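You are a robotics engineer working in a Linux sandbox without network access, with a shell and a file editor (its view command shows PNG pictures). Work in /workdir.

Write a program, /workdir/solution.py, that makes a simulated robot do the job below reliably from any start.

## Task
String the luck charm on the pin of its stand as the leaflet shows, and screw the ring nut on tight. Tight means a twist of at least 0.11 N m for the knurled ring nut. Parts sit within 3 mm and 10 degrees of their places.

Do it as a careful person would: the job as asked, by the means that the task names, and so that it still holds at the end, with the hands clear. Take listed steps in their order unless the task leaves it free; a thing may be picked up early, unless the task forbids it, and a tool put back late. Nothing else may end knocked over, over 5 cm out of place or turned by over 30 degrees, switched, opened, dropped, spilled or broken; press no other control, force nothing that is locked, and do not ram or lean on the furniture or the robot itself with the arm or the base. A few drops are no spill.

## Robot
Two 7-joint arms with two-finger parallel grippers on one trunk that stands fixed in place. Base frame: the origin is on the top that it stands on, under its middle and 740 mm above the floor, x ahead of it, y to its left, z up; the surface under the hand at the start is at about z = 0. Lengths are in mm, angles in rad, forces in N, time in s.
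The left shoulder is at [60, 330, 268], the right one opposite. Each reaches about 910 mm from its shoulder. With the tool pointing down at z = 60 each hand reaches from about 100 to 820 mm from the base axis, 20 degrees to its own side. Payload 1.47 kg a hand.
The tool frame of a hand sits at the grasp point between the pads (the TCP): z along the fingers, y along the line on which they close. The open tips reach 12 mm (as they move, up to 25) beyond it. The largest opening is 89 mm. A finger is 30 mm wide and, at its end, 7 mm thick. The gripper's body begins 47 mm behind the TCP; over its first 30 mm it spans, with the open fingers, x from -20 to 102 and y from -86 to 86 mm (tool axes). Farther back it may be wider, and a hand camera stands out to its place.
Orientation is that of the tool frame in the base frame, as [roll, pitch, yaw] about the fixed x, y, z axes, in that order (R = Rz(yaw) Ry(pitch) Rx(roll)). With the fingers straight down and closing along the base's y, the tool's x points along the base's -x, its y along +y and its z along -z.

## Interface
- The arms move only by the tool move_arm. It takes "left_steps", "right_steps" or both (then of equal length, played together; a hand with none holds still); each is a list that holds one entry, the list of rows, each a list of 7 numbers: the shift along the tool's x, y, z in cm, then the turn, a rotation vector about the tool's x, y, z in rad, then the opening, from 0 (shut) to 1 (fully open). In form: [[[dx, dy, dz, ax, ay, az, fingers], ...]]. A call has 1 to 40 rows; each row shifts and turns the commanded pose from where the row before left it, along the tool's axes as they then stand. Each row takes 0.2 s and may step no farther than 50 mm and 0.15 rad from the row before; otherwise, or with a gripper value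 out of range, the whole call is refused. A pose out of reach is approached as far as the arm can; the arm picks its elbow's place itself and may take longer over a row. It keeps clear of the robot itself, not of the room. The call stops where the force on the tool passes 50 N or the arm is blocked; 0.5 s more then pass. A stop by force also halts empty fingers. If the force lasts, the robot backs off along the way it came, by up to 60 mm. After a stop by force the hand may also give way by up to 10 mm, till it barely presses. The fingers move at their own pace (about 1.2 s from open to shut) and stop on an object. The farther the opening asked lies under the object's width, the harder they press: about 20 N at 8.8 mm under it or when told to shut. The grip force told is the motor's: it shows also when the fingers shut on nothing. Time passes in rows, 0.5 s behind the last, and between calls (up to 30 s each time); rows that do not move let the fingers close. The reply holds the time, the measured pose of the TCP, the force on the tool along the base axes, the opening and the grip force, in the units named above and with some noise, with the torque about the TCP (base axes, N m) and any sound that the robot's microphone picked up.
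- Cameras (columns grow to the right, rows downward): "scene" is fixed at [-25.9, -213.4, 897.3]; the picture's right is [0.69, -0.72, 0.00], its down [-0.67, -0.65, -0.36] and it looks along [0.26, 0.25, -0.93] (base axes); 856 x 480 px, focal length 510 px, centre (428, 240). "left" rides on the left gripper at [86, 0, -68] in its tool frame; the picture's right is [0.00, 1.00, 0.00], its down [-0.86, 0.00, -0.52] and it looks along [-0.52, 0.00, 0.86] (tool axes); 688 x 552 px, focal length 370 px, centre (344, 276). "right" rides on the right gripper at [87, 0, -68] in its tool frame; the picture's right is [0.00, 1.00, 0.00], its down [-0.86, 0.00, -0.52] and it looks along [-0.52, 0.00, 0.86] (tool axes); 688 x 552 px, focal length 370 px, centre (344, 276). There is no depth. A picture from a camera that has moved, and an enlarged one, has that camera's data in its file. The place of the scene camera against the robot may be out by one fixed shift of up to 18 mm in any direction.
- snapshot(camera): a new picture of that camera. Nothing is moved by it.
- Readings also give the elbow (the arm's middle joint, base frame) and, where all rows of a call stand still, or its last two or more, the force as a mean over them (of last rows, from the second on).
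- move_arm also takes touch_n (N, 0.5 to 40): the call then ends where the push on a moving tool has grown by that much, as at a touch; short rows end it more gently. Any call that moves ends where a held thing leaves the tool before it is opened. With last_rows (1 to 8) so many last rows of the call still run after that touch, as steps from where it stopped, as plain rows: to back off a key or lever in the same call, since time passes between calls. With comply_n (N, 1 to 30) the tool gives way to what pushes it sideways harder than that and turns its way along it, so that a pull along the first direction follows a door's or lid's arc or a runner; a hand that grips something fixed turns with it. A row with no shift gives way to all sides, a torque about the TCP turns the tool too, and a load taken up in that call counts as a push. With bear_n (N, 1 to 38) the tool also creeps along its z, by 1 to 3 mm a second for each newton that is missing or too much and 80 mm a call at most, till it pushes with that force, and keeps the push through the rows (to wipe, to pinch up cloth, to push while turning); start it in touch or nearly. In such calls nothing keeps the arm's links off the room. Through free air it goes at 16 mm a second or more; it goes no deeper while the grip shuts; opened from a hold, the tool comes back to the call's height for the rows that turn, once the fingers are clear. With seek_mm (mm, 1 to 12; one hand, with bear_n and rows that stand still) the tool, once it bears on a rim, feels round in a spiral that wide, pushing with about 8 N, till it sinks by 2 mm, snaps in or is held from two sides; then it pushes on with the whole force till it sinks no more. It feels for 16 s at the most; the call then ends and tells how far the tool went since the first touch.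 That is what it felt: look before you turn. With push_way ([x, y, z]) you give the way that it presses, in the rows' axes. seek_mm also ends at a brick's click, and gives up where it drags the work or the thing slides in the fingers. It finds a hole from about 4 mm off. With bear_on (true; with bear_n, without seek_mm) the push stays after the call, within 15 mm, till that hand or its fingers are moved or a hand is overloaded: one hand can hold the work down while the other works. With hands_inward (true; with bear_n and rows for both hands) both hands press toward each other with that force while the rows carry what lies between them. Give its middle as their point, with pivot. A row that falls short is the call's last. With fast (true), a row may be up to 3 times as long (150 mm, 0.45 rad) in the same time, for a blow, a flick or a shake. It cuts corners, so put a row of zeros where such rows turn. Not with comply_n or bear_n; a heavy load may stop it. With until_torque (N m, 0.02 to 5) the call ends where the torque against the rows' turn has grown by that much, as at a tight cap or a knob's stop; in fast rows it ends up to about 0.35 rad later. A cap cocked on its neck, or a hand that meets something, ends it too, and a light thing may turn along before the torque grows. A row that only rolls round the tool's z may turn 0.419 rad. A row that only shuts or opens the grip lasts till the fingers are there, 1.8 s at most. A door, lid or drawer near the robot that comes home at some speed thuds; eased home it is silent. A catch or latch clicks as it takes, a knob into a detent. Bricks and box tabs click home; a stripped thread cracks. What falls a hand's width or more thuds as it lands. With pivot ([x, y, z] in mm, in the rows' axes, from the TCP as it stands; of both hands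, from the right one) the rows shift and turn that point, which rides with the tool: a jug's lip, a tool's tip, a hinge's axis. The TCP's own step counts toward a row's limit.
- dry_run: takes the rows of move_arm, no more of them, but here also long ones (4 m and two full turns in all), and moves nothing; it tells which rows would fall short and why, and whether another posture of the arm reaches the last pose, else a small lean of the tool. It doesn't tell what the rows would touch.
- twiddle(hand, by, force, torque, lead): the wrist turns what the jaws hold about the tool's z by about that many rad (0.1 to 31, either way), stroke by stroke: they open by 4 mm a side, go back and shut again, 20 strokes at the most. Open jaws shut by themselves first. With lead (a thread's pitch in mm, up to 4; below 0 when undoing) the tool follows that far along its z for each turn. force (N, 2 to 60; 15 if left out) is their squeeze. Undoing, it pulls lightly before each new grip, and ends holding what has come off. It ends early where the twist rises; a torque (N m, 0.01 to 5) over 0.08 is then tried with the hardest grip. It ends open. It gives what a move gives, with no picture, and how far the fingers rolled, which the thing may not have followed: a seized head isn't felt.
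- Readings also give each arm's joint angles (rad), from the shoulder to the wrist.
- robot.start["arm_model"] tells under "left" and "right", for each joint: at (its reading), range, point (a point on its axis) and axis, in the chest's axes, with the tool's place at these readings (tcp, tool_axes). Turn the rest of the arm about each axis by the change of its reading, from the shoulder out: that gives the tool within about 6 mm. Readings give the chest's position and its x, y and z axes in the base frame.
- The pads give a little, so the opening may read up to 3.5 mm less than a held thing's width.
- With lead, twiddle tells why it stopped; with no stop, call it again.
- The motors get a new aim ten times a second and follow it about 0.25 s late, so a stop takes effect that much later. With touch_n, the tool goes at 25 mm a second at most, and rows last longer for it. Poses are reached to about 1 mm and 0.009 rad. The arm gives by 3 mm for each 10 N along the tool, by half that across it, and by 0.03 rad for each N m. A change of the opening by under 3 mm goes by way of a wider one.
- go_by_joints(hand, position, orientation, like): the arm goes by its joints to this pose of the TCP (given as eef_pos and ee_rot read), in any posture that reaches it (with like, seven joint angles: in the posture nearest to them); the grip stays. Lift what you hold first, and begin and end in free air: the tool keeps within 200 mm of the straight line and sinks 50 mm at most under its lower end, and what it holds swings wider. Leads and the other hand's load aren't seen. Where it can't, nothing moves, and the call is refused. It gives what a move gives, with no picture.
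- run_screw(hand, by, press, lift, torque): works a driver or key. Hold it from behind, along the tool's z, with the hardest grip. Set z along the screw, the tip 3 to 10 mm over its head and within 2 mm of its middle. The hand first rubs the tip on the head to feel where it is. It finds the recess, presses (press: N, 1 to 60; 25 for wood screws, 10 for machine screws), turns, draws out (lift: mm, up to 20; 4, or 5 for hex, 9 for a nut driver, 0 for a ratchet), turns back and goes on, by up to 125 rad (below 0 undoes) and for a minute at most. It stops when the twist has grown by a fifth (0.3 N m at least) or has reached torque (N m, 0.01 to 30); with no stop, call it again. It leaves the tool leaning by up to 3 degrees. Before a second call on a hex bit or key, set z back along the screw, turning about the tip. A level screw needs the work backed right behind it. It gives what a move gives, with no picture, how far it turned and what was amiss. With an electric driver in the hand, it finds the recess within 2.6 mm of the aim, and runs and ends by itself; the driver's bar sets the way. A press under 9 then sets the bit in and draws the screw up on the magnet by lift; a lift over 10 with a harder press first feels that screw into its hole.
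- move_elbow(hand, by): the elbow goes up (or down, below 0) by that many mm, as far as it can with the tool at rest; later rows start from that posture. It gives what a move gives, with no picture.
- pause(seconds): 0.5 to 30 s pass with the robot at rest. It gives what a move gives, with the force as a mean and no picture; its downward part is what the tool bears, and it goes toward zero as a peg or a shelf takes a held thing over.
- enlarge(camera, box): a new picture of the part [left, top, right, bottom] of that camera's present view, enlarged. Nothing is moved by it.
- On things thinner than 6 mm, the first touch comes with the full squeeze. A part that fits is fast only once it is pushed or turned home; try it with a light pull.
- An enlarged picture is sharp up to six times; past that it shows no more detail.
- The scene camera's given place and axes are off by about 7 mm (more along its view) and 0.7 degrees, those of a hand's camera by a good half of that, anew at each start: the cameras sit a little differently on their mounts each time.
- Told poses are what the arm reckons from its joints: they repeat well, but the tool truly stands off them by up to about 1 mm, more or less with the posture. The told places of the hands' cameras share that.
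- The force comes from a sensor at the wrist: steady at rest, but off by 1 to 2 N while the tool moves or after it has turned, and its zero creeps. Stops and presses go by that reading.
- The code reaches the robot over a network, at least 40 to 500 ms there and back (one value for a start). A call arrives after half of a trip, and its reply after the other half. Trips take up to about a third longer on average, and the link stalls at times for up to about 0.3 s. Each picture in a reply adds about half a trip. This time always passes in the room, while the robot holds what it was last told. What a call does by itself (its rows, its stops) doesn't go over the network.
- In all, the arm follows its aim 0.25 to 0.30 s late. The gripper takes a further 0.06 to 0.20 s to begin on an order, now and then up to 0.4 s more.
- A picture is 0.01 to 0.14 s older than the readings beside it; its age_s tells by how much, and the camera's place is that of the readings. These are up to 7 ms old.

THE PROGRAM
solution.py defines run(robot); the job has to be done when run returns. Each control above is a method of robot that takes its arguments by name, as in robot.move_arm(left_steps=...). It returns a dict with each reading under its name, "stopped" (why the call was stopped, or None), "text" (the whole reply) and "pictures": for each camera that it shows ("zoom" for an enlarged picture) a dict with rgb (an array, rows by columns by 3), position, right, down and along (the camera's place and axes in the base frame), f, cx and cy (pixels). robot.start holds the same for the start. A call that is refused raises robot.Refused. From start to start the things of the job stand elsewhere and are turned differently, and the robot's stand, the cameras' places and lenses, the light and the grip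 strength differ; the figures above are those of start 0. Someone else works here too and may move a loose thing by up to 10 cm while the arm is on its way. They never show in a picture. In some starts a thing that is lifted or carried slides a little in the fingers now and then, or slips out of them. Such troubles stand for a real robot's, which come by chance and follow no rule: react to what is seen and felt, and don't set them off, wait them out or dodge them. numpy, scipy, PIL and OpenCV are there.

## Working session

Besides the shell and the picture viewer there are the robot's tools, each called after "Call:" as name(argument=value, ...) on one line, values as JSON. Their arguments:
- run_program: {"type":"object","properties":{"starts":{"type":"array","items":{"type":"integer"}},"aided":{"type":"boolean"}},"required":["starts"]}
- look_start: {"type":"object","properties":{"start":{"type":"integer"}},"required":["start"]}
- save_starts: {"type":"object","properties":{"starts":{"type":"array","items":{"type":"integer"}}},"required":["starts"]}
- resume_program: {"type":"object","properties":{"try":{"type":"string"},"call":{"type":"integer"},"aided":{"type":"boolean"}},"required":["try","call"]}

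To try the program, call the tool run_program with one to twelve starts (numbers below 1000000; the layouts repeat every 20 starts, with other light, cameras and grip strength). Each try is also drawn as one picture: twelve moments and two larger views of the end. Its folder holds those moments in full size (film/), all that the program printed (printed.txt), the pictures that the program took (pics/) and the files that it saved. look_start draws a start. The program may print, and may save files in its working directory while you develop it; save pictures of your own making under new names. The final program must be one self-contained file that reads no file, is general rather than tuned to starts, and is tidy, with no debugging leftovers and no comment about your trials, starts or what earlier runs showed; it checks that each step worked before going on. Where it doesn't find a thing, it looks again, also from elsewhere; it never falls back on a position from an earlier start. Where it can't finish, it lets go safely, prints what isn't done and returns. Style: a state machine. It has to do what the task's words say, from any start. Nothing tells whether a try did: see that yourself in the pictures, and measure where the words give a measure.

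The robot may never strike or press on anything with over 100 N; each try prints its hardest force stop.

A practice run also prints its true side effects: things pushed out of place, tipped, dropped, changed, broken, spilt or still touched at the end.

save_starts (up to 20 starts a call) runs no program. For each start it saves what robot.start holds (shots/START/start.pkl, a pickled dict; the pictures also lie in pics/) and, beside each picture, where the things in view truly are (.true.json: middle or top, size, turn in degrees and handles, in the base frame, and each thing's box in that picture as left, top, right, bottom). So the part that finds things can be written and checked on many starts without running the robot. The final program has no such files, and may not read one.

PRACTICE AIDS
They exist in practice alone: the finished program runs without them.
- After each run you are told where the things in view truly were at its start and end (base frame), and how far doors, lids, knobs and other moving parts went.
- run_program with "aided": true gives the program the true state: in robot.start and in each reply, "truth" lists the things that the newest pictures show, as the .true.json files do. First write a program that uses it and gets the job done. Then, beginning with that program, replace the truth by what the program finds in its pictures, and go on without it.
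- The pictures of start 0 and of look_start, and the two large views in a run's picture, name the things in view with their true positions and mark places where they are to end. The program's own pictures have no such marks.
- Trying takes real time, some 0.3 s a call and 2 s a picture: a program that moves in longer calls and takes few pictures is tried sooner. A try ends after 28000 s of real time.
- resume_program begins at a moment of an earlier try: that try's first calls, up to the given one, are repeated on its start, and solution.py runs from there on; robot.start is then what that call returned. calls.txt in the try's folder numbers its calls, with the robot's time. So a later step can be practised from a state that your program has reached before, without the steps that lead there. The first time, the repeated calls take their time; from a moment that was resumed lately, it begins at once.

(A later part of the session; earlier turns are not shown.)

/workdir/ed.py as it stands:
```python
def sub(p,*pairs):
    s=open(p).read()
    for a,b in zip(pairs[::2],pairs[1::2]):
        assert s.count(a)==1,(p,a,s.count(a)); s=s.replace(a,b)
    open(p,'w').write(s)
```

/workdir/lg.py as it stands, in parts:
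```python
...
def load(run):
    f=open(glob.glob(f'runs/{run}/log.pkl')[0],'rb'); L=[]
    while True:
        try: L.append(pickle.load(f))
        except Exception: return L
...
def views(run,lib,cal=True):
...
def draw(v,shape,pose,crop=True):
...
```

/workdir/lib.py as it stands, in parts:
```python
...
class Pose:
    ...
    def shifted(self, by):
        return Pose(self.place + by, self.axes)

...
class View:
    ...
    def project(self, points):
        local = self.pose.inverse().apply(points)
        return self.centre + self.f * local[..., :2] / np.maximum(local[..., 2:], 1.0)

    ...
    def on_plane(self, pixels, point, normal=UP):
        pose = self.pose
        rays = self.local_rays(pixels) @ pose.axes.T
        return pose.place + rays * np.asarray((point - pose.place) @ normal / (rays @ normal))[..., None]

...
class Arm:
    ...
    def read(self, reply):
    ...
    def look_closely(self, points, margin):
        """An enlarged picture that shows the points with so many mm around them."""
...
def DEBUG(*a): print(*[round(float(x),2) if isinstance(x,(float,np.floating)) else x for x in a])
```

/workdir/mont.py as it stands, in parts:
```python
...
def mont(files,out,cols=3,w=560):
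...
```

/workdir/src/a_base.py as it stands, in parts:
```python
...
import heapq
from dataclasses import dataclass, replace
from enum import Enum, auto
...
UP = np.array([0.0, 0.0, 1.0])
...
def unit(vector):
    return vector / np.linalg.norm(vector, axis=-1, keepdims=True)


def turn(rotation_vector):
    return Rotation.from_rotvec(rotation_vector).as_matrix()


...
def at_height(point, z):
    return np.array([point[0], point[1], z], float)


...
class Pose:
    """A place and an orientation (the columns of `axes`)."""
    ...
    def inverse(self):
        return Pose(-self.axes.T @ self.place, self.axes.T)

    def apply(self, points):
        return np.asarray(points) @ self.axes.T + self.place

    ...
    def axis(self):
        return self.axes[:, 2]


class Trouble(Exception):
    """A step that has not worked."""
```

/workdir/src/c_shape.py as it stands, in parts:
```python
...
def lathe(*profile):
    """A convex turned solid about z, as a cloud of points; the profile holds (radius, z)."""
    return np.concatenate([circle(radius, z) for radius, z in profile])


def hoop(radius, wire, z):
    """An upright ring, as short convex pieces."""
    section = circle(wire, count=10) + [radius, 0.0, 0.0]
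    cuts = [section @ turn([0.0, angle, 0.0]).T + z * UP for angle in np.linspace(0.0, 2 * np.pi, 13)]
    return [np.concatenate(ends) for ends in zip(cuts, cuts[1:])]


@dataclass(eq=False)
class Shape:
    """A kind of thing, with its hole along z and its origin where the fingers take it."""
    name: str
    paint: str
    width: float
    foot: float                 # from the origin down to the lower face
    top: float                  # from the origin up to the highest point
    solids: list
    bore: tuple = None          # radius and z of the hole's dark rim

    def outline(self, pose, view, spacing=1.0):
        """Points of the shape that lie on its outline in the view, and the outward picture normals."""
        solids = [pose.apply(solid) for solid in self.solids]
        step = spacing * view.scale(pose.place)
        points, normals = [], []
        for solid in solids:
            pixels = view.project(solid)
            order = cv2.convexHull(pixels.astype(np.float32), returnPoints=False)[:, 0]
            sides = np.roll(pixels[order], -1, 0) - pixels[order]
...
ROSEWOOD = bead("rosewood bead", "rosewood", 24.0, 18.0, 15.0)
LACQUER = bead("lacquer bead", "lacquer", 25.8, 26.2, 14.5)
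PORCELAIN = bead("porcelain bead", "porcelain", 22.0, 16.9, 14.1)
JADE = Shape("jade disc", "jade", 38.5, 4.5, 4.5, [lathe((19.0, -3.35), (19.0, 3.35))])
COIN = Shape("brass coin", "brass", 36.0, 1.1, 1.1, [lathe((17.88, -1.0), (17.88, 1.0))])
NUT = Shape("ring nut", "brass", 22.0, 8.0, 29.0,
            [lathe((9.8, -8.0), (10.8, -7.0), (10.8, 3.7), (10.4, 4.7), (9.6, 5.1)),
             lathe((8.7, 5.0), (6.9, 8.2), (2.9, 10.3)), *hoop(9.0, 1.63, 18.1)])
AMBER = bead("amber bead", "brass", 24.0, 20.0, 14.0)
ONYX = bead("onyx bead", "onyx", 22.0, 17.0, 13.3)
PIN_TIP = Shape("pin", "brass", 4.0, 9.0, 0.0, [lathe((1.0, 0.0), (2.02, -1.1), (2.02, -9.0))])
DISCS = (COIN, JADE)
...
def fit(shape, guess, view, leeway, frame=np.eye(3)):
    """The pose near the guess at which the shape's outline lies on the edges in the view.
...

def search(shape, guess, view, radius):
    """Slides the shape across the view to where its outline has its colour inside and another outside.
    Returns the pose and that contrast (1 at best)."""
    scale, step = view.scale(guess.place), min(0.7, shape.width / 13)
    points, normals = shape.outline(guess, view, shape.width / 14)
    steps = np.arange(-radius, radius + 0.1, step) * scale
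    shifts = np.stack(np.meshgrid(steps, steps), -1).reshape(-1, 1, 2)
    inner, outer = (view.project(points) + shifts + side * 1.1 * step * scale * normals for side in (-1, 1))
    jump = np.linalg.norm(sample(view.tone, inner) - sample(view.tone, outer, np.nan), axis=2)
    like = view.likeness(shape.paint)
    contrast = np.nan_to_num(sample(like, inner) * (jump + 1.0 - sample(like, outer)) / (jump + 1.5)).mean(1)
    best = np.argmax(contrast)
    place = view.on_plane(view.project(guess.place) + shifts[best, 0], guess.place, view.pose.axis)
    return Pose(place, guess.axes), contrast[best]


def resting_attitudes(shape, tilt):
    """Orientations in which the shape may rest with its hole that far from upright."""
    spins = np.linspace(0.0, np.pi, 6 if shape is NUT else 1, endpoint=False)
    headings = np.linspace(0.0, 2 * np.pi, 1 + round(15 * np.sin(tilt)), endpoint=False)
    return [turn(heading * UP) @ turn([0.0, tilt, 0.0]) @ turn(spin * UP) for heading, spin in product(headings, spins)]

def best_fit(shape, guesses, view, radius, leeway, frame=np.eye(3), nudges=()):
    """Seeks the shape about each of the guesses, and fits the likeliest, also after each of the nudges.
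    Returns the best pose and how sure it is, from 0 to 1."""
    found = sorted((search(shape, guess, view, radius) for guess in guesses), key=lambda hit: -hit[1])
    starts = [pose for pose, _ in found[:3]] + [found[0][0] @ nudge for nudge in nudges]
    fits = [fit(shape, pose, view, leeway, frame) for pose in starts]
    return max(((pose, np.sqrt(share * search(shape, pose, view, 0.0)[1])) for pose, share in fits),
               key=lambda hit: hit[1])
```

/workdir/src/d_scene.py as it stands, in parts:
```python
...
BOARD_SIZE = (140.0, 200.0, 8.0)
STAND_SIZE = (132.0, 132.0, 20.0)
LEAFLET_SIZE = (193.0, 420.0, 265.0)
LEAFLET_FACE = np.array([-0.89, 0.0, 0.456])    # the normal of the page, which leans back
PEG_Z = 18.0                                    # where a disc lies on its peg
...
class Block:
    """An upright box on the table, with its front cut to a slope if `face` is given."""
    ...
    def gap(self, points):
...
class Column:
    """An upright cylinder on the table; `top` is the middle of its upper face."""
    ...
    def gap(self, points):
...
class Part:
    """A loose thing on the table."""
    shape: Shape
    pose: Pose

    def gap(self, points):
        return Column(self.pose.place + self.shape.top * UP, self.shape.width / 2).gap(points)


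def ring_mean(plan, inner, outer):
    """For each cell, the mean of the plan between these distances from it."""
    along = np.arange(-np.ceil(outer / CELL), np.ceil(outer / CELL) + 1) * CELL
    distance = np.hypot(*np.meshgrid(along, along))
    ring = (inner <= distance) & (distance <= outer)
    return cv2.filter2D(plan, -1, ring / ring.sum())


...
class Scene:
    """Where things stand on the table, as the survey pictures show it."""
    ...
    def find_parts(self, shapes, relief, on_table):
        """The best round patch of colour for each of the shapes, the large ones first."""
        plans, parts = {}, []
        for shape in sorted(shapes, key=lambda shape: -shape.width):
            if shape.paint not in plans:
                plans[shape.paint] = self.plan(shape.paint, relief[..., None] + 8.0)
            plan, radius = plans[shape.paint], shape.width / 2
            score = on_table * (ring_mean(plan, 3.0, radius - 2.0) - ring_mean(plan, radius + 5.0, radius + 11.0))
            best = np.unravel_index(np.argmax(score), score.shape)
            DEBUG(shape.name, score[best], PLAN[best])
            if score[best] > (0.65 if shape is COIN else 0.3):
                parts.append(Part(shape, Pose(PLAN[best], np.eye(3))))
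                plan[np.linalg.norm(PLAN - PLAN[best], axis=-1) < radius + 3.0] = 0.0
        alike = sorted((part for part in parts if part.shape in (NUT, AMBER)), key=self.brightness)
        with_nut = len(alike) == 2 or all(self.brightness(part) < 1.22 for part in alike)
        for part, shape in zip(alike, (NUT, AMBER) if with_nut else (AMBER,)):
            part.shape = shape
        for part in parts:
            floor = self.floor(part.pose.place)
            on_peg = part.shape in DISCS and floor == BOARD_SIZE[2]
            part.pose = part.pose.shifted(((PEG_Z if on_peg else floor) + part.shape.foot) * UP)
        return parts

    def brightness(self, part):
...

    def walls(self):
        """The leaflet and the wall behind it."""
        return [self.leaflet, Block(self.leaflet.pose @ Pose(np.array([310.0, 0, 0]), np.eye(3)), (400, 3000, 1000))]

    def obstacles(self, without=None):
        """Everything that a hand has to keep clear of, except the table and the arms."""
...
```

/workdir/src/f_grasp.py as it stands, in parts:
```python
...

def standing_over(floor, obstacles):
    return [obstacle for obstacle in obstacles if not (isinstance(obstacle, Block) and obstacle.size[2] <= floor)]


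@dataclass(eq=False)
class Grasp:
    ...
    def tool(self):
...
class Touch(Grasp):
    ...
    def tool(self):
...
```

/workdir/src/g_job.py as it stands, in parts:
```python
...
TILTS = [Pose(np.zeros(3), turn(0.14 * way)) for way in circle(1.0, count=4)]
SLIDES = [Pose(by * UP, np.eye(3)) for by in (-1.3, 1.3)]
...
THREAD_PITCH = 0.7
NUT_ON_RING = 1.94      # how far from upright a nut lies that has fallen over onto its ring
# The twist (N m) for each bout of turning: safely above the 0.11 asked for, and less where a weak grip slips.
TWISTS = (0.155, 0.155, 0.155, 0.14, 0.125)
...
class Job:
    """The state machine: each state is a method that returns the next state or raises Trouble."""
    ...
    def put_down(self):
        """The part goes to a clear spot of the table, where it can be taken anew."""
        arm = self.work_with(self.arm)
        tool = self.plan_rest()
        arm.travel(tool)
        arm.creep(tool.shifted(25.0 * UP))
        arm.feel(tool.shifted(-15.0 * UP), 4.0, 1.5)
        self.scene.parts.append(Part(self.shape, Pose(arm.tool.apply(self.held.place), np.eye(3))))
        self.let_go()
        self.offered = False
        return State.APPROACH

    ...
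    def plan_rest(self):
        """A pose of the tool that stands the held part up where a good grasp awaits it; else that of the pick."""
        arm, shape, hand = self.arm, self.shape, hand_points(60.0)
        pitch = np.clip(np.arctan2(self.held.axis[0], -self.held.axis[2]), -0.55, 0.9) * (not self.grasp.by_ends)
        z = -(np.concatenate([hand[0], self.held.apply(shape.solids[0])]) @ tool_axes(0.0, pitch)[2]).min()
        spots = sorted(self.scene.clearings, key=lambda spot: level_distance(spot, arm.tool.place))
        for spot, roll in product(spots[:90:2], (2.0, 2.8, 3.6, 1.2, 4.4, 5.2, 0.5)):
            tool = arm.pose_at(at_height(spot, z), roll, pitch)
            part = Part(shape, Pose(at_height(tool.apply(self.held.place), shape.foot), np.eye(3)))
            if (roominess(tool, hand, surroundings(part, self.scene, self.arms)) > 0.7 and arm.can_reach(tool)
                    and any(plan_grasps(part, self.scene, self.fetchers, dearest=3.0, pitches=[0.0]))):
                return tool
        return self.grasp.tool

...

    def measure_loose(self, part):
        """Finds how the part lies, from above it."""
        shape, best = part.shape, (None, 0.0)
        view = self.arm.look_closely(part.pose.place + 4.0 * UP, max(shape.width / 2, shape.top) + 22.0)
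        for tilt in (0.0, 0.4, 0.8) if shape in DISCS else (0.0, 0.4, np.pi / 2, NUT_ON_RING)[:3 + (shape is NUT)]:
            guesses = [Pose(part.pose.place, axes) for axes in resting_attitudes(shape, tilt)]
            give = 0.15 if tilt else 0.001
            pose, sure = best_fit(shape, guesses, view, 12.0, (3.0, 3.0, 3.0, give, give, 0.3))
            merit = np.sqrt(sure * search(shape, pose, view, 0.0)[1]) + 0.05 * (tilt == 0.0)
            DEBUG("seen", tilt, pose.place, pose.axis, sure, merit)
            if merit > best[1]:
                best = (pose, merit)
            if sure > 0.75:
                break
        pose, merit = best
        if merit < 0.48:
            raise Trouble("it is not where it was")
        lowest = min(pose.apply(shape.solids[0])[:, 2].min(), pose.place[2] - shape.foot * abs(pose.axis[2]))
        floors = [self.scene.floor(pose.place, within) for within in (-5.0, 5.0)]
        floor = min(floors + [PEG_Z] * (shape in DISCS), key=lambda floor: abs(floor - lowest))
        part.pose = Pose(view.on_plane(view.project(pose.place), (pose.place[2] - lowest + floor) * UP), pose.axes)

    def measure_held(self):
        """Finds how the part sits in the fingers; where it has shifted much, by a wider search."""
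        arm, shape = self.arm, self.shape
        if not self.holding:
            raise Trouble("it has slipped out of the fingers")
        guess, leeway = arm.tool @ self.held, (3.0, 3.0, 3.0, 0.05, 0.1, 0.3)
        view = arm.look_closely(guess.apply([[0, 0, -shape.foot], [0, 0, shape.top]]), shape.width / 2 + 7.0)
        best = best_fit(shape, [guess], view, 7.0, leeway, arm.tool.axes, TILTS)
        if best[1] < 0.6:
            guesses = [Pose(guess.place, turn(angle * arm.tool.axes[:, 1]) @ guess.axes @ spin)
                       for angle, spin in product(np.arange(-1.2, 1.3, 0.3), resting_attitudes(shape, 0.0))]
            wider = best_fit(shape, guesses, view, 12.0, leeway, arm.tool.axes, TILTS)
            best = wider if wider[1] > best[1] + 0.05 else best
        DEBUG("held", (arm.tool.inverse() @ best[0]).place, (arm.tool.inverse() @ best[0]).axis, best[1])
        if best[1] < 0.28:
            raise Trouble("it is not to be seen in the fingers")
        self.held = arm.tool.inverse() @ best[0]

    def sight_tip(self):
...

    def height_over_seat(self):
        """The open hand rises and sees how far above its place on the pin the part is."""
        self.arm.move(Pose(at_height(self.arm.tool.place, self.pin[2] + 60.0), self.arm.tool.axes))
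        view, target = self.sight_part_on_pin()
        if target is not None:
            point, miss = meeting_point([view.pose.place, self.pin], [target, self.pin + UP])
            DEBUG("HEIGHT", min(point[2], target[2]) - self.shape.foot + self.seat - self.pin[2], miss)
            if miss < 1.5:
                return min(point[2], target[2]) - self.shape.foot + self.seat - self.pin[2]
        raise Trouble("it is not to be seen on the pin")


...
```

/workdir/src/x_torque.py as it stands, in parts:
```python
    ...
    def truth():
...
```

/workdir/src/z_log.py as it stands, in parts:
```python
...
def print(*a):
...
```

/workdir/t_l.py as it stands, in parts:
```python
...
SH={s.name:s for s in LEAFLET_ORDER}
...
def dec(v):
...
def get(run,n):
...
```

View /workdir/v/m.png

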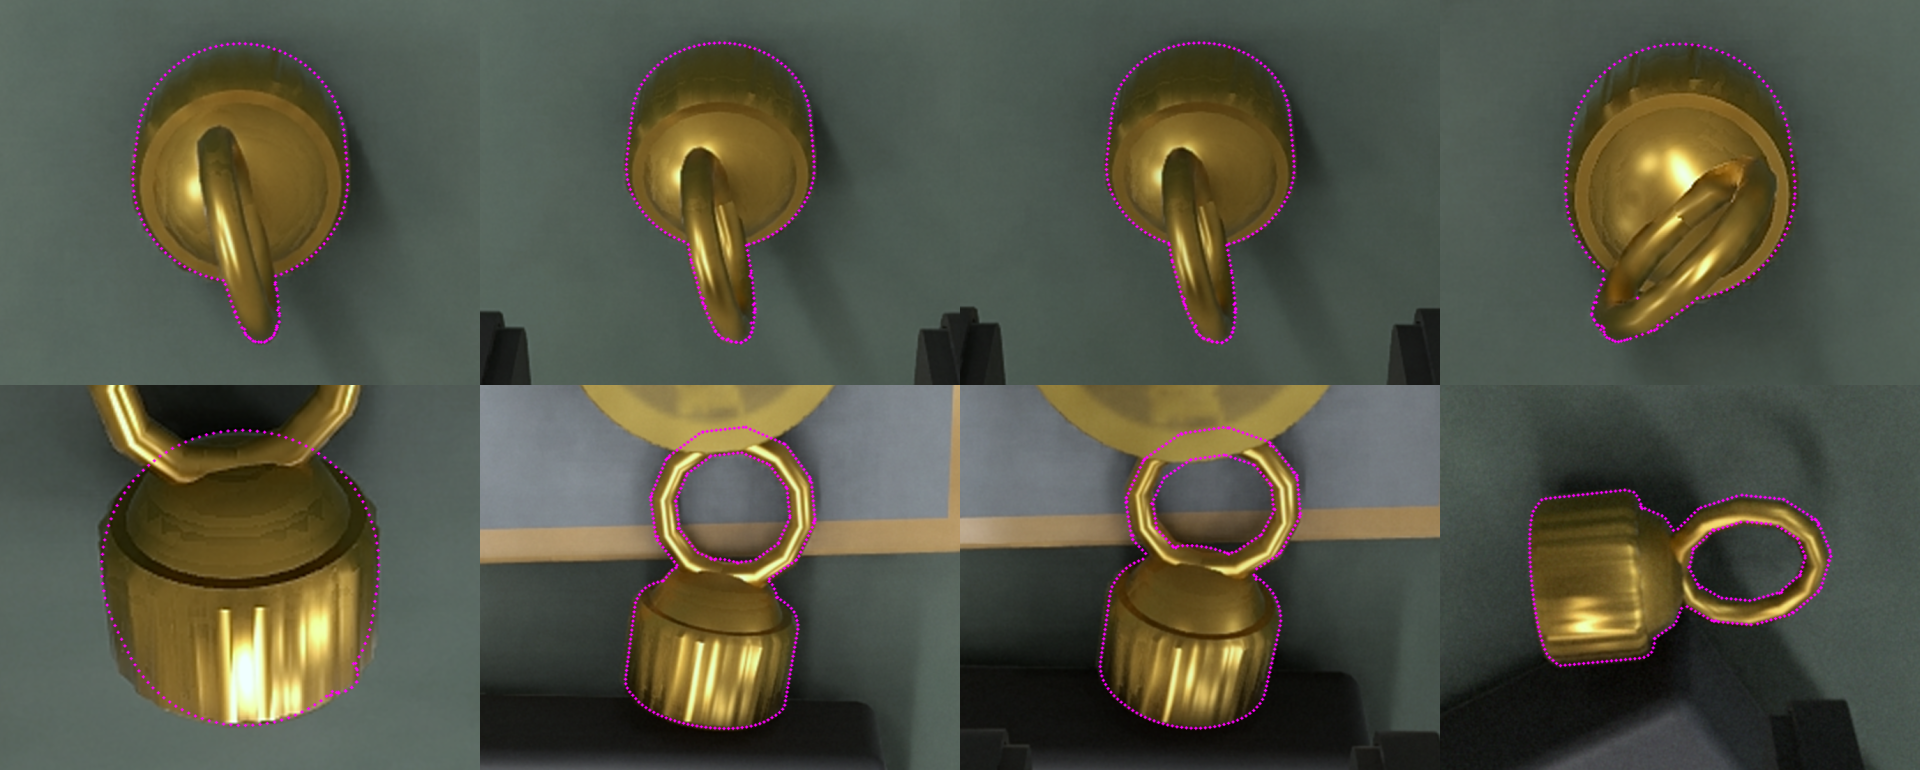

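```bash
cd /workdir && python3 - <<'E'
from ed import sub
sub('src/c_shape.py',
'''    Returns the pose and that contrast (1 at best)."""
''','''    The match is as sure as that contrast is high."""
''',
'''    return Pose(place, guess.axes), contrast[best]
''','''    return Match(Pose(place, guess.axes), contrast[best], len(points))
''',
'''def search(shape, guess, view, radius):
''','''@dataclass
class Match:
    """A pose at which a shape has been found in a picture."""
    pose: Pose
    sure: float     # from 0 to 1
    length: int     # of its outline

    def weight(self):
        """How much of the picture it explains."""
        return self.sure * np.sqrt(self.length)


def search(shape, guess, view, radius):
''',
'''    """Seeks the shape about each of the guesses, and fits the likeliest, also after each of the nudges.
    Returns the best pose and how sure it is, from 0 to 1."""
    found = sorted((search(shape, guess, view, radius) for guess in guesses), key=lambda hit: -hit[1])
    starts = [pose for pose, _ in found[:3]] + [found[0][0] @ nudge for nudge in nudges]
    fits = [fit(shape, pose, view, leeway, frame) for pose in starts]
    return max(((pose, np.sqrt(share * search(shape, pose, view, 0.0)[1])) for pose, share in fits),
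               key=lambda hit: hit[1])
''','''    """Seeks the shape about each of the guesses, and fits the likeliest, also after each of the nudges."""
    found = sorted((search(shape, guess, view, radius) for guess in guesses), key=Match.weight, reverse=True)
    matches = []
    for start in [match.pose for match in found[:3]] + [found[0].pose @ nudge for nudge in nudges]:
        pose, share = fit(shape, start, view, leeway, frame)
        there = search(shape, pose, view, 0.0)
        matches.append(Match(pose, np.sqrt(share * there.sure), there.length))
    return max(matches, key=Match.weight)
''',
'''    bore: tuple = None          # radius and z of the hole's dark rim
''','''    bore: tuple = None          # radius and z of the hole's dark rim
    tilts: tuple = (0.0, 0.4, np.pi / 2)    # from upright, at which it may come to rest
''',
'[lathe((19.0, -3.35), (19.0, 3.35))])','[lathe((19.0, -3.35), (19.0, 3.35))], tilts=(0.0, 0.4, 0.8))',
'[lathe((17.88, -1.0), (17.88, 1.0))])','[lathe((17.88, -1.0), (17.88, 1.0))], tilts=(0.0, 0.4, 0.8))',
'*hoop(9.0, 1.63, 18.1)])','*hoop(9.0, 1.63, 18.1)], tilts=(0.0, 0.4, np.pi / 2, 1.94))')
sub('src/a_base.py','from dataclasses import dataclass, replace','from dataclasses import dataclass')
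sub('src/d_scene.py',
'''    shape: Shape
    pose: Pose

''','''    shape: Shape
    pose: Pose
    views: tuple = ()       # the last close looks at it

''',
'''    def walls(self):
''','''    def settle(self, shape, pose, view):
        """The pose, moved along the line of sight till the shape rests on the nearest surface."""
        lowest = min(pose.apply(shape.solids[0])[:, 2].min(), pose.place[2] - shape.foot * abs(pose.axis[2]))
        floors = [self.floor(pose.place, within) for within in (-5.0, 5.0)]
        floor = min(floors + [PEG_Z] * (shape in DISCS), key=lambda floor: abs(floor - lowest))
        return Pose(view.on_plane(view.project(pose.place), (pose.place[2] - lowest + floor) * UP), pose.axes)

    def odds(self, part, pose):
        """How believable that pose of the part is: a slanting one needs something to lean on."""
        if not 0.4 < pose.axis[2] < 0.995:
            return 1.0 if pose.axis[2] > 0.4 else 0.95
        downhill = 0.4 * part.shape.width * unit(at_height(pose.axis, 0.0))
        floor = self.floor(pose.place + downhill, -3.0)
        gaps = [prop.gap(at_height(pose.place - downhill, floor)) for prop in standing_over(floor, self.obstacles(part))]
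        return 0.88 if min(gaps) < 0.3 * part.shape.width else 0.55

    def walls(self):
''',
'''def ring_mean(''','''def standing_over(floor, obstacles):
    return [obstacle for obstacle in obstacles if not (isinstance(obstacle, Block) and obstacle.size[2] <= floor)]


def ring_mean(''')
sub('src/f_grasp.py','''def standing_over(floor, obstacles):
    return [obstacle for obstacle in obstacles if not (isinstance(obstacle, Block) and obstacle.size[2] <= floor)]


''','')
s=open('src/g_job.py').read()
a=s.index('    def measure_loose'); b=s.index('    def height_over_seat')
s=s[:a]+'''    def measure_loose(self, part):
        """Takes a close look at the part, and finds the pose that best suits this look and the last ones."""
        shape, poses = part.shape, []
        view = self.arm.look_closely(part.pose.place + 4.0 * UP, max(shape.width / 2, shape.top) + 24.0)
        part.views = (*part.views[-2:], view)
        for attitudes in [resting_attitudes(shape, tilt) for tilt in shape.tilts] + [[part.pose.axes]]:
            give = 0.15 if attitudes[0][2, 2] < 0.999 else 0.001
            guesses = [Pose(part.pose.place, axes) for axes in attitudes]
            match = best_fit(shape, guesses, view, 18.0, (3.0, 3.0, 3.0, give, give, 0.3))
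            DEBUG("seen", match.pose.place, match.pose.axis, match.sure, match.weight())
            if match.sure > 0.3:
                poses.append(self.scene.settle(shape, match.pose, view))
        if not poses:
            raise Trouble("it is not where it was")
        part.pose = max(poses, key=lambda pose: self.scene.odds(part, pose) * sum(
            best_fit(shape, [pose], seen, 3.0, (2.0, 2.0, 2.0, 0.02, 0.02, 0.02)).weight() for seen in part.views))

    def measure_held(self):
        """Finds how the part sits in the fingers; where it has shifted much, by a wider search."""
        arm, shape = self.arm, self.shape
        if not self.holding:
            raise Trouble("it has slipped out of the fingers")
        guess, leeway = arm.tool @ self.held, (3.0, 3.0, 3.0, 0.05, 0.1, 0.3)
        view = arm.look_closely(guess.apply([[0, 0, -shape.foot], [0, 0, shape.top]]), shape.width / 2 + 7.0)
        match = best_fit(shape, [guess], view, 7.0, leeway, arm.tool.axes, TILTS)
        if match.sure < 0.6:
            guesses = [Pose(guess.place, turn(angle * arm.tool.axes[:, 1]) @ guess.axes @ spin)
                       for angle, spin in product(np.arange(-1.2, 1.3, 0.3), resting_attitudes(shape, 0.0))]
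            wider = best_fit(shape, guesses, view, 12.0, leeway, arm.tool.axes, TILTS)
            match = wider if wider.weight() > 1.1 * match.weight() else match
        held = arm.tool.inverse() @ match.pose
        DEBUG("held", held.place, held.axis, match.sure)
        if match.sure < 0.28 or abs(held.place[1]) > 3.0:
            raise Trouble("it is not to be seen between the fingers")
        self.held = held

    def sight_tip(self):
        """A picture of the pin, and a point on the ray to its tip or None."""
        view = self.arm.look_closely(self.pin - 4.0 * UP, 16.0)
        match = best_fit(PIN_TIP, [Pose(self.pin, np.eye(3))], view, 9.0,
                         (2.0, 2.0, 0.1, 0.003, 0.003, 0.003), view.pose.axes, SLIDES)
        DEBUG("pin", match.pose.place, match.sure)
        return view, match.pose.place if match.sure > 0.6 else None

    def sight_part_on_pin(self):
        """A picture of the pin, and the place of the present part on it or None."""
        shape = self.shape
        places = [self.pin + (shape.foot - depth) * UP for depth in np.arange(self.seat, 0.0, -7.0)]
        view = self.arm.look_closely([places[0], self.pin + shape.top * UP], shape.width / 2 + 8.0)
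        guesses = [Pose(place, axes) for place, axes in product(places, resting_attitudes(shape, 0.0))]
        match = best_fit(shape, guesses, view, 5.0, (2.0, 2.0, 3.0, 0.02, 0.02, 0.3))
        DEBUG("on pin", match.pose.place - places[0], match.pose.axis, match.sure)
        return view, match.pose.place if match.sure > (0.25 if shape.bore else 0.4) else None

'''+s[b:]
s=s.replace('NUT_ON_RING = 1.94      # how far from upright a nut lies that has fallen over onto its ring\n','')
open('src/g_job.py','w').write(s)
E
./mk.sh; cat > t_l3.py <<'E'
from t_l import *
import time,tr
TS={'rosewood bead':ROSEWOOD,'lacquer bead':LACQUER,'porcelain bead':PORCELAIN,'large brass coin':COIN,'jade disc':JADE,'knurled ring nut':NUT,'amber bead':AMBER,'onyx bead':ONYX}
def scene(i):
    S=Scene.__new__(Scene); S.platforms=[]; S.bare_pegs=[]; S.parts=[]
    for t in tr.truth(i):
        P=Pose(at_height(t['centre'],0),turn(np.radians(t['yaw']+90)*UP))
        if 'leaflet' in t['name']: S.leaflet=Block(P,LEAFLET_SIZE,LEAFLET_FACE)
        elif 'stand' in t['name']: S.stand=Block(Pose(P.place,turn(np.radians(t["yaw"])*UP)),STAND_SIZE); S.platforms.append(S.stand)
        elif 'board' in t['name']: S.platforms.append(Block(P,BOARD_SIZE))
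        elif TS.get(t['name']) in DISCS: S.bare_pegs.append(Column(at_height(t['centre'],22),7))
    return S
if __name__=='__main__':
  lib.DEBUG=lambda *a:None
  if len(sys.argv)>3: E=pickle.load(open(sys.argv[3],'rb'))
  class A: pass
  for k,e in enumerate(E):
    if k%2!=int(sys.argv[1]) or sys.argv[2] not in e['shape']: continue
    i=int(e['run'].split('start')[1]); J=Job.__new__(Job); J.scene=scene(i%20); J.arm=A(); sh=SH[e['shape']]
    part=Part(sh,Pose(e['guess'],np.eye(3))); o=''; t0=time.time(); bad=0
    for v in e['views']:
        v=dec(v); J.arm.look_closely=lambda *a:v
        try: J.measure_loose(part)
        except Trouble: o+=' LOST'
        p=part.pose.place+(10.5*part.pose.axis if sh is NUT else 0)
        T=[t for t in v.truth or [] if TS.get(t['name']) is sh]
        ti=np.degrees(np.arccos(np.clip(part.pose.axis[2],-1,1)))
        if not T: o+=' ?%.0f'%ti; continue
        t=min(T,key=lambda t:np.linalg.norm(p-t['centre'])); er=np.linalg.norm(p-t['centre']); tt=t['tilt']
        if sh is not NUT: ti=min(ti,180-ti); tt=min(tt,180-tt)
        if er>3.5 or abs(ti-tt)>12: o+=' [#%d e%.0f t%.0f/%.0f]'%(v.n,er,ti,tt); bad=1
        else: o+=' t%.0f'%tt
    if bad or 'LOST' in o or '?' in o: print(i,sh.name[:4],o,'%.1fs'%((time.time()-t0)/len(e['views'])),flush=True)
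E
export OMP_NUM_THREADS=1 OPENBLAS_NUM_THREADS=1; (timeout 560 python3 t_l3.py 0 '' > v/o0.txt 2>&1 &  timeout 560 python3 t_l3.py 1 '' > v/o1.txt 2>&1; wait); cat v/o0.txt v/o1.txt
```

```text
12 lacq  t0 LOST [#35 e65 t1/0] 0.3s
12 ring  t111 t111 t111 t111 t111 [#1015 e4 t115/111] 4.0s
15 rose  ?1 LOST ?1 0.3s
15 rose  ?0 ?0 0.4s
15 ring  ?0 ?0 4.4s
15 ring  ?0 ?0 4.7s
15 ring  ?0 ?0 4.4s
15 ring  ?0 ?0 4.2s
15 ring  ?89 ?89 4.2s
15 ring  ?89 ?91 4.4s
15 ring  ?89 ?90 4.4s
15 ring  ?89 ?90 4.3s
15 ring  ?98 ?91 4.1s
15 ring  ?103 ?90 4.1s
19 ring  [#67 e15 t115/0] t0 4.3s
19 ring  [#144 e4 t19/0] t0 4.1s
19 lacq  t0 [#616 e4 t0/0] 0.4s
19 bras  [#683 e3 t0/24] t24 t24 t24 0.4s
2 porc  [#801 e6 t0/0] [#803 e6 t0/0] 0.4s
8 ring  LOST [#1020 e11 t0/0] 4.2s
12 ring  t111 t111 t111 t111 t111 [#1172 e4 t112/111] 4.2s
15 rose  ?0 ?0 0.4s
15 rose  ?0 ?0 0.4s
15 ring  ?115 ?111 ?110 ?110 4.5s
15 ring  ?0 ?0 4.3s
15 ring  ?21 4.3s
15 ring  ?90 ?89 4.3s
15 ring  ?85 ?91 4.3s
15 ring  ?107 ?90 4.3s
15 ring  ?84 ?91 4.1s
15 ring  ?91 ?89 4.1s
15 ring  ?89 ?90 4.1s
19 ring  t0 [#34 e72 t87/0] 4.0s
19 ring  t90 t90 t90 [#122 e4 t90/90] 4.3s
19 jade  [#814 e2 t0/33] t33 t33 t33 t33 t33 0.4s
2 ring  t0 LOST [#36 e60 t0/0] 4.1s
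2 ring  LOST [#202 e16 t0/0] 4.1s
2 porc  [#848 e4 t76/0] [#850 e10 t0/0] [#856 e6 t0/0] [#858 e6 t0/0] 0.4s
2 jade  [#927 e2 t0/30] t30 t30 t30 0.4s
8 ring  LOST [#881 e10 t0/0] 4.4s
```

```bash
cd /workdir && cat > t_l2.py <<'E'
from t_l import *
ims=[]
for r,n in ((8,1020),(2,202),(8,881),(19,34),(19,67),(19,144)):
    e,v=get(r,n); c=e['guess']
    m=best_fit(NUT,[Pose(c,a) for a in resting_attitudes(NUT,0)],v,18,(3,3,3,.001,.001,.3))
    print(n,c,m.pose.place,m.sure,search(NUT,m.pose,v,0).sure); ims.append(lg.draw(v,NUT,m.pose,crop=n!=34))
mont.mont(ims,'v/m.png',3,480)
E
python3 t_l2.py
```

```text
1020 [ 365.51 -424.82   19.61] [ 366.18 -422.78   18.08] 0.29147256727008886 0.5597118
202 [ 535.07 -308.6    18.48] [ 533.86 -314.58   21.4 ] 0.24813059782708302 0.4802366
881 [206.34 -29.39  13.09] [199.75 -23.68   7.19] 0.2912250130927002 0.3887217
34 [ 460. -214.    8.] [ 451.71 -216.3     2.95] 0.08018127368266148 0.08357748
67 [ 464. -266.    8.] [ 464.15 -263.65    8.53] 0.39307912059194106 0.65964395
144 [ 426.11 -509.75   18.43] [ 431.67 -506.58   13.7 ] 0.2848447244300928 0.63286483
```

View /workdir/v/m.png

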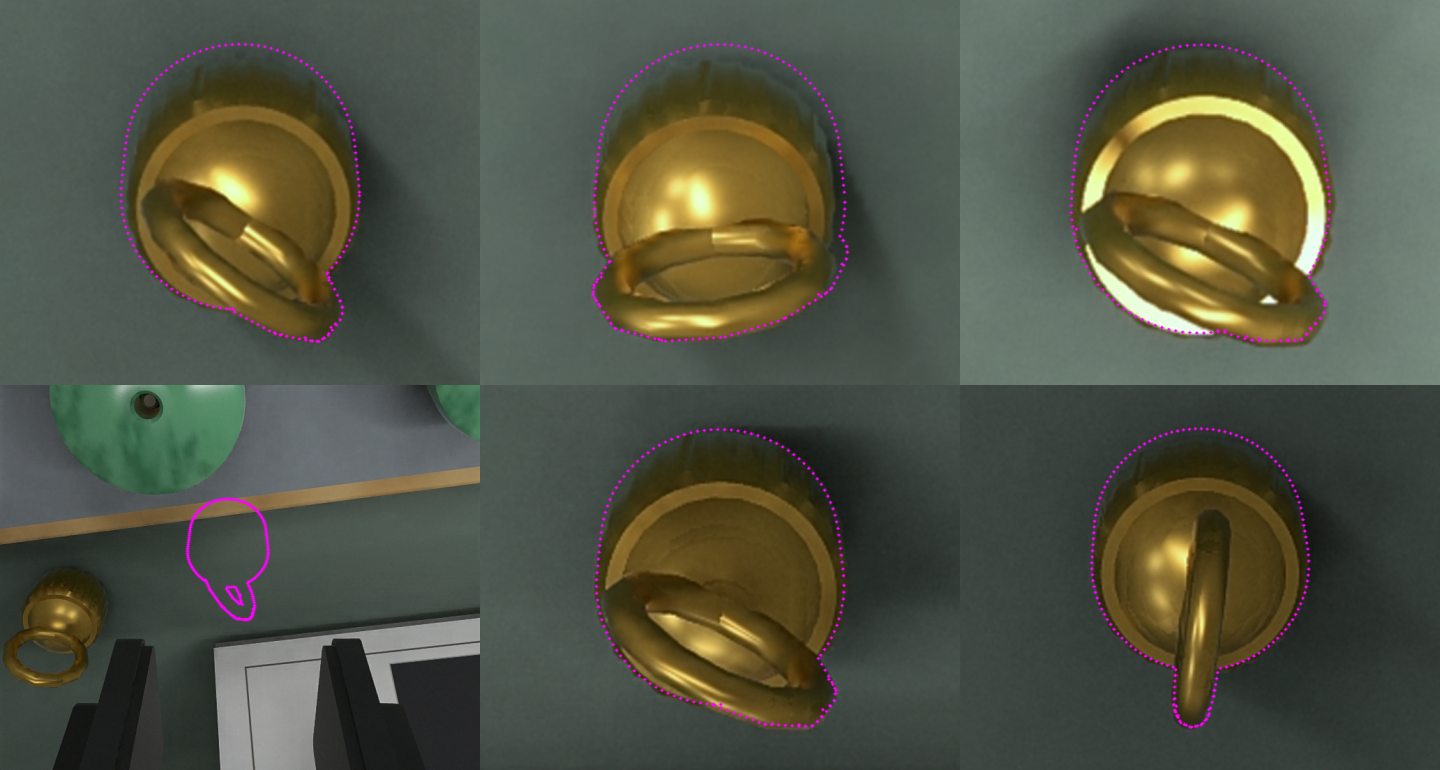

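```bash
cd /workdir && python3 - <<'E'
from ed import sub
sub('src/d_scene.py',
'''        for part in parts:
            floor = self.floor(part.pose.place)
            on_peg = part.shape in DISCS and floor == BOARD_SIZE[2]
            part.pose = part.pose.shifted(((PEG_Z if on_peg else floor) + part.shape.foot) * UP)
        return parts
''','''        return [self.standing(part.shape, part.pose.place) for part in parts]

    def standing(self, shape, place):
        """A part that stands upright at that place."""
        floor = self.floor(place)
        z = (PEG_Z if shape in DISCS and floor == BOARD_SIZE[2] else floor) + shape.foot
        return Part(shape, Pose(at_height(place, z), np.eye(3)))
''')
sub('src/g_job.py',
'Part(self.shape, Pose(arm.tool.apply(self.held.place), np.eye(3)))','self.scene.standing(self.shape, arm.tool.apply(self.held.place))',
'Part(shape, Pose(at_height(tool.apply(self.held.place), shape.foot), np.eye(3)))','self.scene.standing(shape, tool.apply(self.held.place))',
'if match.sure > 0.3:','if match.sure > 0.25:')
E
p(){ awk -v a=$2 -v b=$3 '/^ *#[0-9]+/{n=substr($1,2)+0} n>=a&&n<=b' runs/016_start$1/out.txt | grep -v '^seen' | cut -c1-${4:-330}; echo; }
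p 12 261 269; p 12 906 914 420; p 2 131 137; p 2 975 979; p 8 70 76; p 8 118 124
```

```text
   #261 451s move_arm l 4  [277.5, 40.5, 246.4] F [-0.7, 0.6, -0.5] T 0.01 w 32.8 0.0 [ 0.3 -0.4  0.5  2.4  0.2  1.2 -2.6] 
   #262 454s move_arm l 4 {'touch_n': 7.0} [277.8, 40.0, 186.4] F [0.1, 0.2, -0.1] T 0.01 w 32.8 0.0 [ 0.3 -0.4  0.6  2.5  0.3  1.  -2.6] 
   #263 enlarge {'camera': 'left'} 
LOOSE [281.96  40.29   8.45] [-0.  0.  1.] truth [([281.0, 40.0, 9.0], 180, -135.0)]
   #264 460s move_arm l 6 {'touch_n': 7.0} [278.9, 41.1, 77.0] F [0.0, -0.1, 0.1] T 0.01 w 32.8 0.0 [ 0.2 -0.1  0.7  2.6  0.1  0.6 -2.4] 
   #265 enlarge {'camera': 'left'} 
LOOSE [282.01  39.94   8.45] [ 0. -0.  1.] truth [([281.0, 40.0, 9.0], 180, -135.0)]
   #266 dry_run  every row is in reach
STATE PICK porcelain bead
   #267 461s move_arm l 2  [278.0, 40.9, 70.6] F [0.1, -0.2, 0.1] T 0.0 w 32.8 0.0 [ 0.2 -0.1  0.7  2.6  0.1  0.6 -2.4] 
   #268 464s move_arm l 3 {'touch_n': 7.0} [278.5, 39.1, 42.0] F [-0.4, 0.3, 0.5] T -0.01 w 32.8 0.1 [ 0.2  0.   0.7  2.6 -0.1  0.5 -2.3] ["stopped in row 3 (left hand): the force on the tool changed by as much as was asked; the commanded pose now lies on the row's line, as far along as the tool got"]
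   #269 465s move_arm l 2 {'touch_n': 7.0} [278.5, 38.8, 42.0] F [-0.2, 0.2, 0.7] T -0.01 w 32.8 0.0 [ 0.2  0.   0.7  2.6 -0.1  0.5 -2.3] ["stopped in row 1 (left hand): the force on the tool changed by as much as was asked; the commanded pose now lies on the row's line, as far along as the tool got"]
Setback with the porcelain bead in PICK: the left arm was stopped by something in its way
STATE RECOVER porcelain bead

   #906 1656s move_arm r 6 {'touch_n': 7.0} [502.2, -516.4, 77.7] F [0.3, -0.4, -0.1] T 0.0 w 32.8 0.1 [-0.4  0.3  0.   2.2 -0.   0.7 -1.2] 
   #907 enlarge {'camera': 'right'} 
LOOSE [ 501.58 -515.95   11.4 ] [ 0.03 -0.93 -0.36] truth [([500.0, -526.0, 8.0], 111, -2.0)]
   #908 dry_run  every row is in reach
grasp Gright [ 501.58 -515.95   11.4 ] -1.57 1.0 -7 0.0 5.31 3.08
   #909 1661s move_arm r 11  [501.9, -515.7, 305.3] F [0.2, 0.1, -0.2] T 0.0 w 32.8 0.0 [-0.4 -0.   0.   1.8 -0.   1.3 -1.2] 
   #910 1663s go_by_joints r 0  [467.2, -538.6, 304.7] F [-0.2, -0.5, 0.7] T -0.04 w 32.8 0.1 [-0.3  0.4 -0.6  1.4  0.6  2.  -1.8] 
   #911 1664s go_by_joints r 0  [470.7, -537.1, 302.8] F [-0.9, 1.0, 0.5] T -0.1 w 32.8 0.2 [-0.3  0.5 -0.7  1.4  0.7  2.1 -1.9] ['the right wrist leant on something, up to 18 N', 'stopped (right hand): the arm was blocked; the commanded pose is now the measured one']
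Setback with the ring nut in APPROACH: the right arm was stopped (right hand): the arm was blocked; the commanded pose is now the measured one
STATE RECOVER ring nut
   #912 1666s pause r 0 {'seconds': 2.0} [470.7, -537.1, 302.8] F [-0.7, 0.2, 1.0] T -0.09 w 32.8 0.2 [-0.3  0.5 -0.7  1.4  0.7  2.1 -1.9] ['the right wrist leant on something, up to 6 N']
   #913 1667s move_arm r 1  [470.7, -537.1, 302.8] F [-0.5, 0.0, 0.9] T -0.08 w 32.8 0.1 [-0.3  0.5 -0.7  1.4  0.7  2.1 -1.9] ['the right wrist leant on something, up to 6 N']
STATE SURVEY ring nut
   #914 1669s go_by_joints r 0  [399.0, -409.4, 305.3] F [-0.3, -0.1, 0.8] T -0.03 w 32.8 0.0 [-0.2 -0.1 -0.4  2.   0.4  1.8 -2.3] ['the right wrist leant on something, up to 6 N']

   #131 265s move_arm r 6 {'touch_n': 7.0} [578.7, -317.7, 77.0] F [-0.1, 0.1, 0.1] T 0.0 w 32.8 0.0 [ 0.   0.4 -0.   2.   0.   0.7 -1.2] 
   #132 enlarge {'camera': 'right'} 
LOOSE [ 578.83 -318.14   10.81] [ 0.86 -0.51 -0.  ] truth [([588.0, -323.0, 11.0], 90, 60.0)]
   #133 dry_run  every row is in reach
grasp Gright [ 578.83 -318.14   10.81] -0.52 0.3 -4 0.0 6.02 3.44
   #134 271s move_arm r 11  [579.2, -317.9, 305.0] F [0.1, 0.0, -0.3] T 0.0 w 32.8 0.0 [ 0.   0.1  0.   1.6  0.   1.4 -1.2] 
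   #135 274s go_by_joints r 0  [580.2, -318.8, 305.0] F [0.5, 2.1, -5.6] T 0.1 w 32.8 0.0 [-0.1  0.4  0.1  1.3  0.1  1.7 -2.6] 
   #136 275s move_arm r 4  [580.6, -319.0, 247.2] F [0.7, 2.4, -5.3] T 0.1 w 32.8 0.0 [-0.   0.4  0.   1.4  0.1  1.6 -2.7] 
   #137 278s move_arm r 4 {'touch_n': 7.0} [580.5, -319.3, 189.7] F [-0.3, 0.2, 0.2] T 0.01 w 32.8 0.1 [-0.   0.4  0.   1.6  0.1  1.4 -2.7] 
Setback with the ring nut in APPROACH: the right arm was stopped by something in its way
STATE RECOVER ring nut

   #975 1884s go_by_joints l 0  [300.1, 368.3, 305.6] F [-0.3, -0.1, -0.4] T 0.0 w 32.3 0.1 [-0.3 -0.6 -0.   2.3  0.1  1.7 -2.6] 
   #976 dry_run  right hand would fall short: row 16 (row 16: the arm would meet the robot's body; short by 4.0 mm and 0.017 rad; another posture of the arm reaches the last pose)
grasp Gright [364.  -88.   22.5] -0.13 0.0 0 8.0 9.0 0.02
   #977 1890s go_by_joints r 0  [364.2, -87.7, 305.5] F [0.9, 2.1, -5.1] T -0.01 w 49.9 0.0 [ 0.5 -0.3  0.2  2.1  0.1  1.3 -2.4] 
   #978 1892s move_arm r 4  [364.0, -88.7, 245.9] F [0.7, 2.0, -5.0] T 0.0 w 49.9 0.1 [ 0.5 -0.3  0.2  2.3  0.1  1.1 -2.4] 
   #979 1895s move_arm r 3 {'touch_n': 7.0} [363.9, -88.0, 198.7] F [-0.1, -0.3, 0.3] T -0.01 w 49.9 0.2 [ 0.5 -0.2  0.2  2.4  0.1  1.  -2.4] 
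Setback with the jade disc in APPROACH: the right arm was stopped by something in its way
STATE RECOVER jade disc

   #70 snapshot {'camera': 'left'} 
   #71 138s go_by_joints l 0  [300.0, 330.2, 305.1] F [0.0, 0.4, -0.2] T 0.03 w 88.7 0.0 [ 0.2 -0.7  0.2  2.4 -0.3  1.6  2.1] 
   #72 snapshot {'camera': 'left'} 
stand 0.71 [336.61 -79.6    0.  ] -1.0
board 0.89 [316.73 129.46   0.  ] 7.5
board 0.79 [ 326.98 -266.96    0.  ] 1.5
leaflet 0.64 [521.02 -57.2    0.  ] 1.0
jade disc 0.88 [ 364. -276.    0.]
jade disc 0.84 [ 362. -200.    0.]
brass coin 1.0 [ 294. -276.    0.]
brass coin 1.0 [ 292. -202.    0.]
lacquer bead 0.94 [400. 270.   0.]
rosewood bead 0.9 [  48. -172.    0.]
amber bead 0.98 [ 224. -238.    0.]
porcelain bead 0.99 [210. -96.   0.]
ring nut 0.95 [362.  70.   0.]
onyx bead 0.74 [274. 188.   0.]
brightness [ 224. -238.    0.] [0.93 1.   1.15 1.61]
brightness [362.  70.   0.] [1.68 1.9  2.04 2.35]
SURVEYED [array([  48., -172.,    9.])] truth [([49.0, -171.0, 9.0], 0, 99.0)]
STATE APPROACH rosewood bead
   #73 dry_run  left hand would fall short: row 12, 13, 14, 15, 16, 17, 18, 19 (row 12: the arm would meet the robot's body; short by 33.0 mm and 0.105 rad; no clear posture reaches the last pose from here; it does with the tool turned by [-0.244, -0.105, 0.0] rad about the base axes)
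   #74 dry_run  left hand would fall short: row 12, 13, 14, 15, 16, 17, 18, 19, 20 (row 12: the arm would meet the robot's body; short by 27.0 mm and 0.087 rad; no clear posture reaches the last pose from here; it does with the tool turned by [-0.227, -0.14, 0.0] rad about the base axes)
   #75 dry_run  left hand would fall short: row 11, 12, 13, 14, 15, 16, 17, 18 (row 11: the arm would meet the robot's body; short by 6.0 mm and 0.017 rad; no clear posture reaches the last pose from here; it does with the tool turned by [-0.244, -0.07, 0.0] rad about the base axes)
   #76 dry_run  left hand would fall short: row 12, 13, 14, 15, 16, 17, 18, 19, 20, 21 (row 12: the arm would meet the robot's body; short by 21.0 mm and 0.07 rad; no clear posture reaches the last pose from here; it does with the tool turned by [-0.209, -0.157, 0.0] rad about the base axes)

   #118 dry_run  left hand would fall short: row 13, 14, 15, 16, 17, 18, 19, 20, 21, 22, 23, 24 (row 13: the arm would meet the robot's body; short by 26.0 mm and 0.105 rad; no clear posture reaches the last pose from here; it does with the tool turned by [-0.157, -0.209, -0.035] rad about the base axes)
   #119 dry_run  left hand would fall short: row 13, 14, 15, 16, 17, 18, 19, 20, 21, 22, 23, 24 (row 13: the arm would meet the robot's body; short by 24.0 mm and 0.087 rad; no clear posture reaches the last pose from here; it does with the tool turned by [-0.209, 0.157, 0.0] rad about the base axes)
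   #120 dry_run  left hand would fall short: row 11, 12, 13, 14, 15, 16 (row 11: the arm would meet the robot's body; short by 10.0 mm and 0.017 rad; no clear posture reaches the last pose from here; it does with the tool turned by [-0.262, 0.035, -0.017] rad about the base axes)
   #121 dry_run  left hand would fall short: row 11, 12, 13, 14, 15, 16 (row 11: the arm would meet the robot's body; short by 10.0 mm and 0.017 rad; no clear posture reaches the last pose from here; it does with the tool turned by [-0.262, 0.035, 0.035] rad about the base axes)
   #122 dry_run  left hand would fall short: row 13, 14, 15, 16, 17, 18, 19, 20, 21, 22, 23, 24, 25 (row 13: the arm would meet the robot's body; short by 22.0 mm and 0.087 rad; no clear posture reaches the last pose from here; it does with the tool turned by [-0.122, -0.227, -0.035] rad about the base axes)
   #123 dry_run  left hand would fall short: row 13, 14, 15, 16, 17, 18, 19, 20, 21, 22, 23, 24, 25 (row 13: the arm would meet the robot's body; short by 23.0 mm and 0.087 rad; another posture of the arm reaches the last pose)
grasp Gleft [  48. -172.    9.] 1.05 0.1 -4 0.0 6.13 2.07
   ! go_by_joints refused it found no way there; nothing moved
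Setback with the rosewood bead in APPROACH: it found no way there; nothing moved
STATE RECOVER rosewood bead
   #124 176s pause r 0 {'seconds': 2.0} [299.4, -409.3, 304.6] F [0.2, -1.2, -1.3] T -0.01 w 34.7 0.1 [-0.4 -0.6 -0.   2.3  0.1  1.6 -2.6] 
```

```bash
cd /workdir && ls shots/9/pics | head; python3 - <<'E'
import cv2,glob,mont
ims=[]
for i in range(20):
    im=cv2.imread(glob.glob(f'shots/{i}/pics/*scene.png')[0]); cv2.putText(im,str(i),(5,40),0,1.4,(0,255,255),3); ims.append(im)
mont.mont(ims,'v/m.png',4,490)
E
```

```text
000_left.json
000_left.png
000_left.true.json
000_right.json
000_right.png
000_right.true.json
000_scene.json
000_scene.png
000_scene.true.json
```

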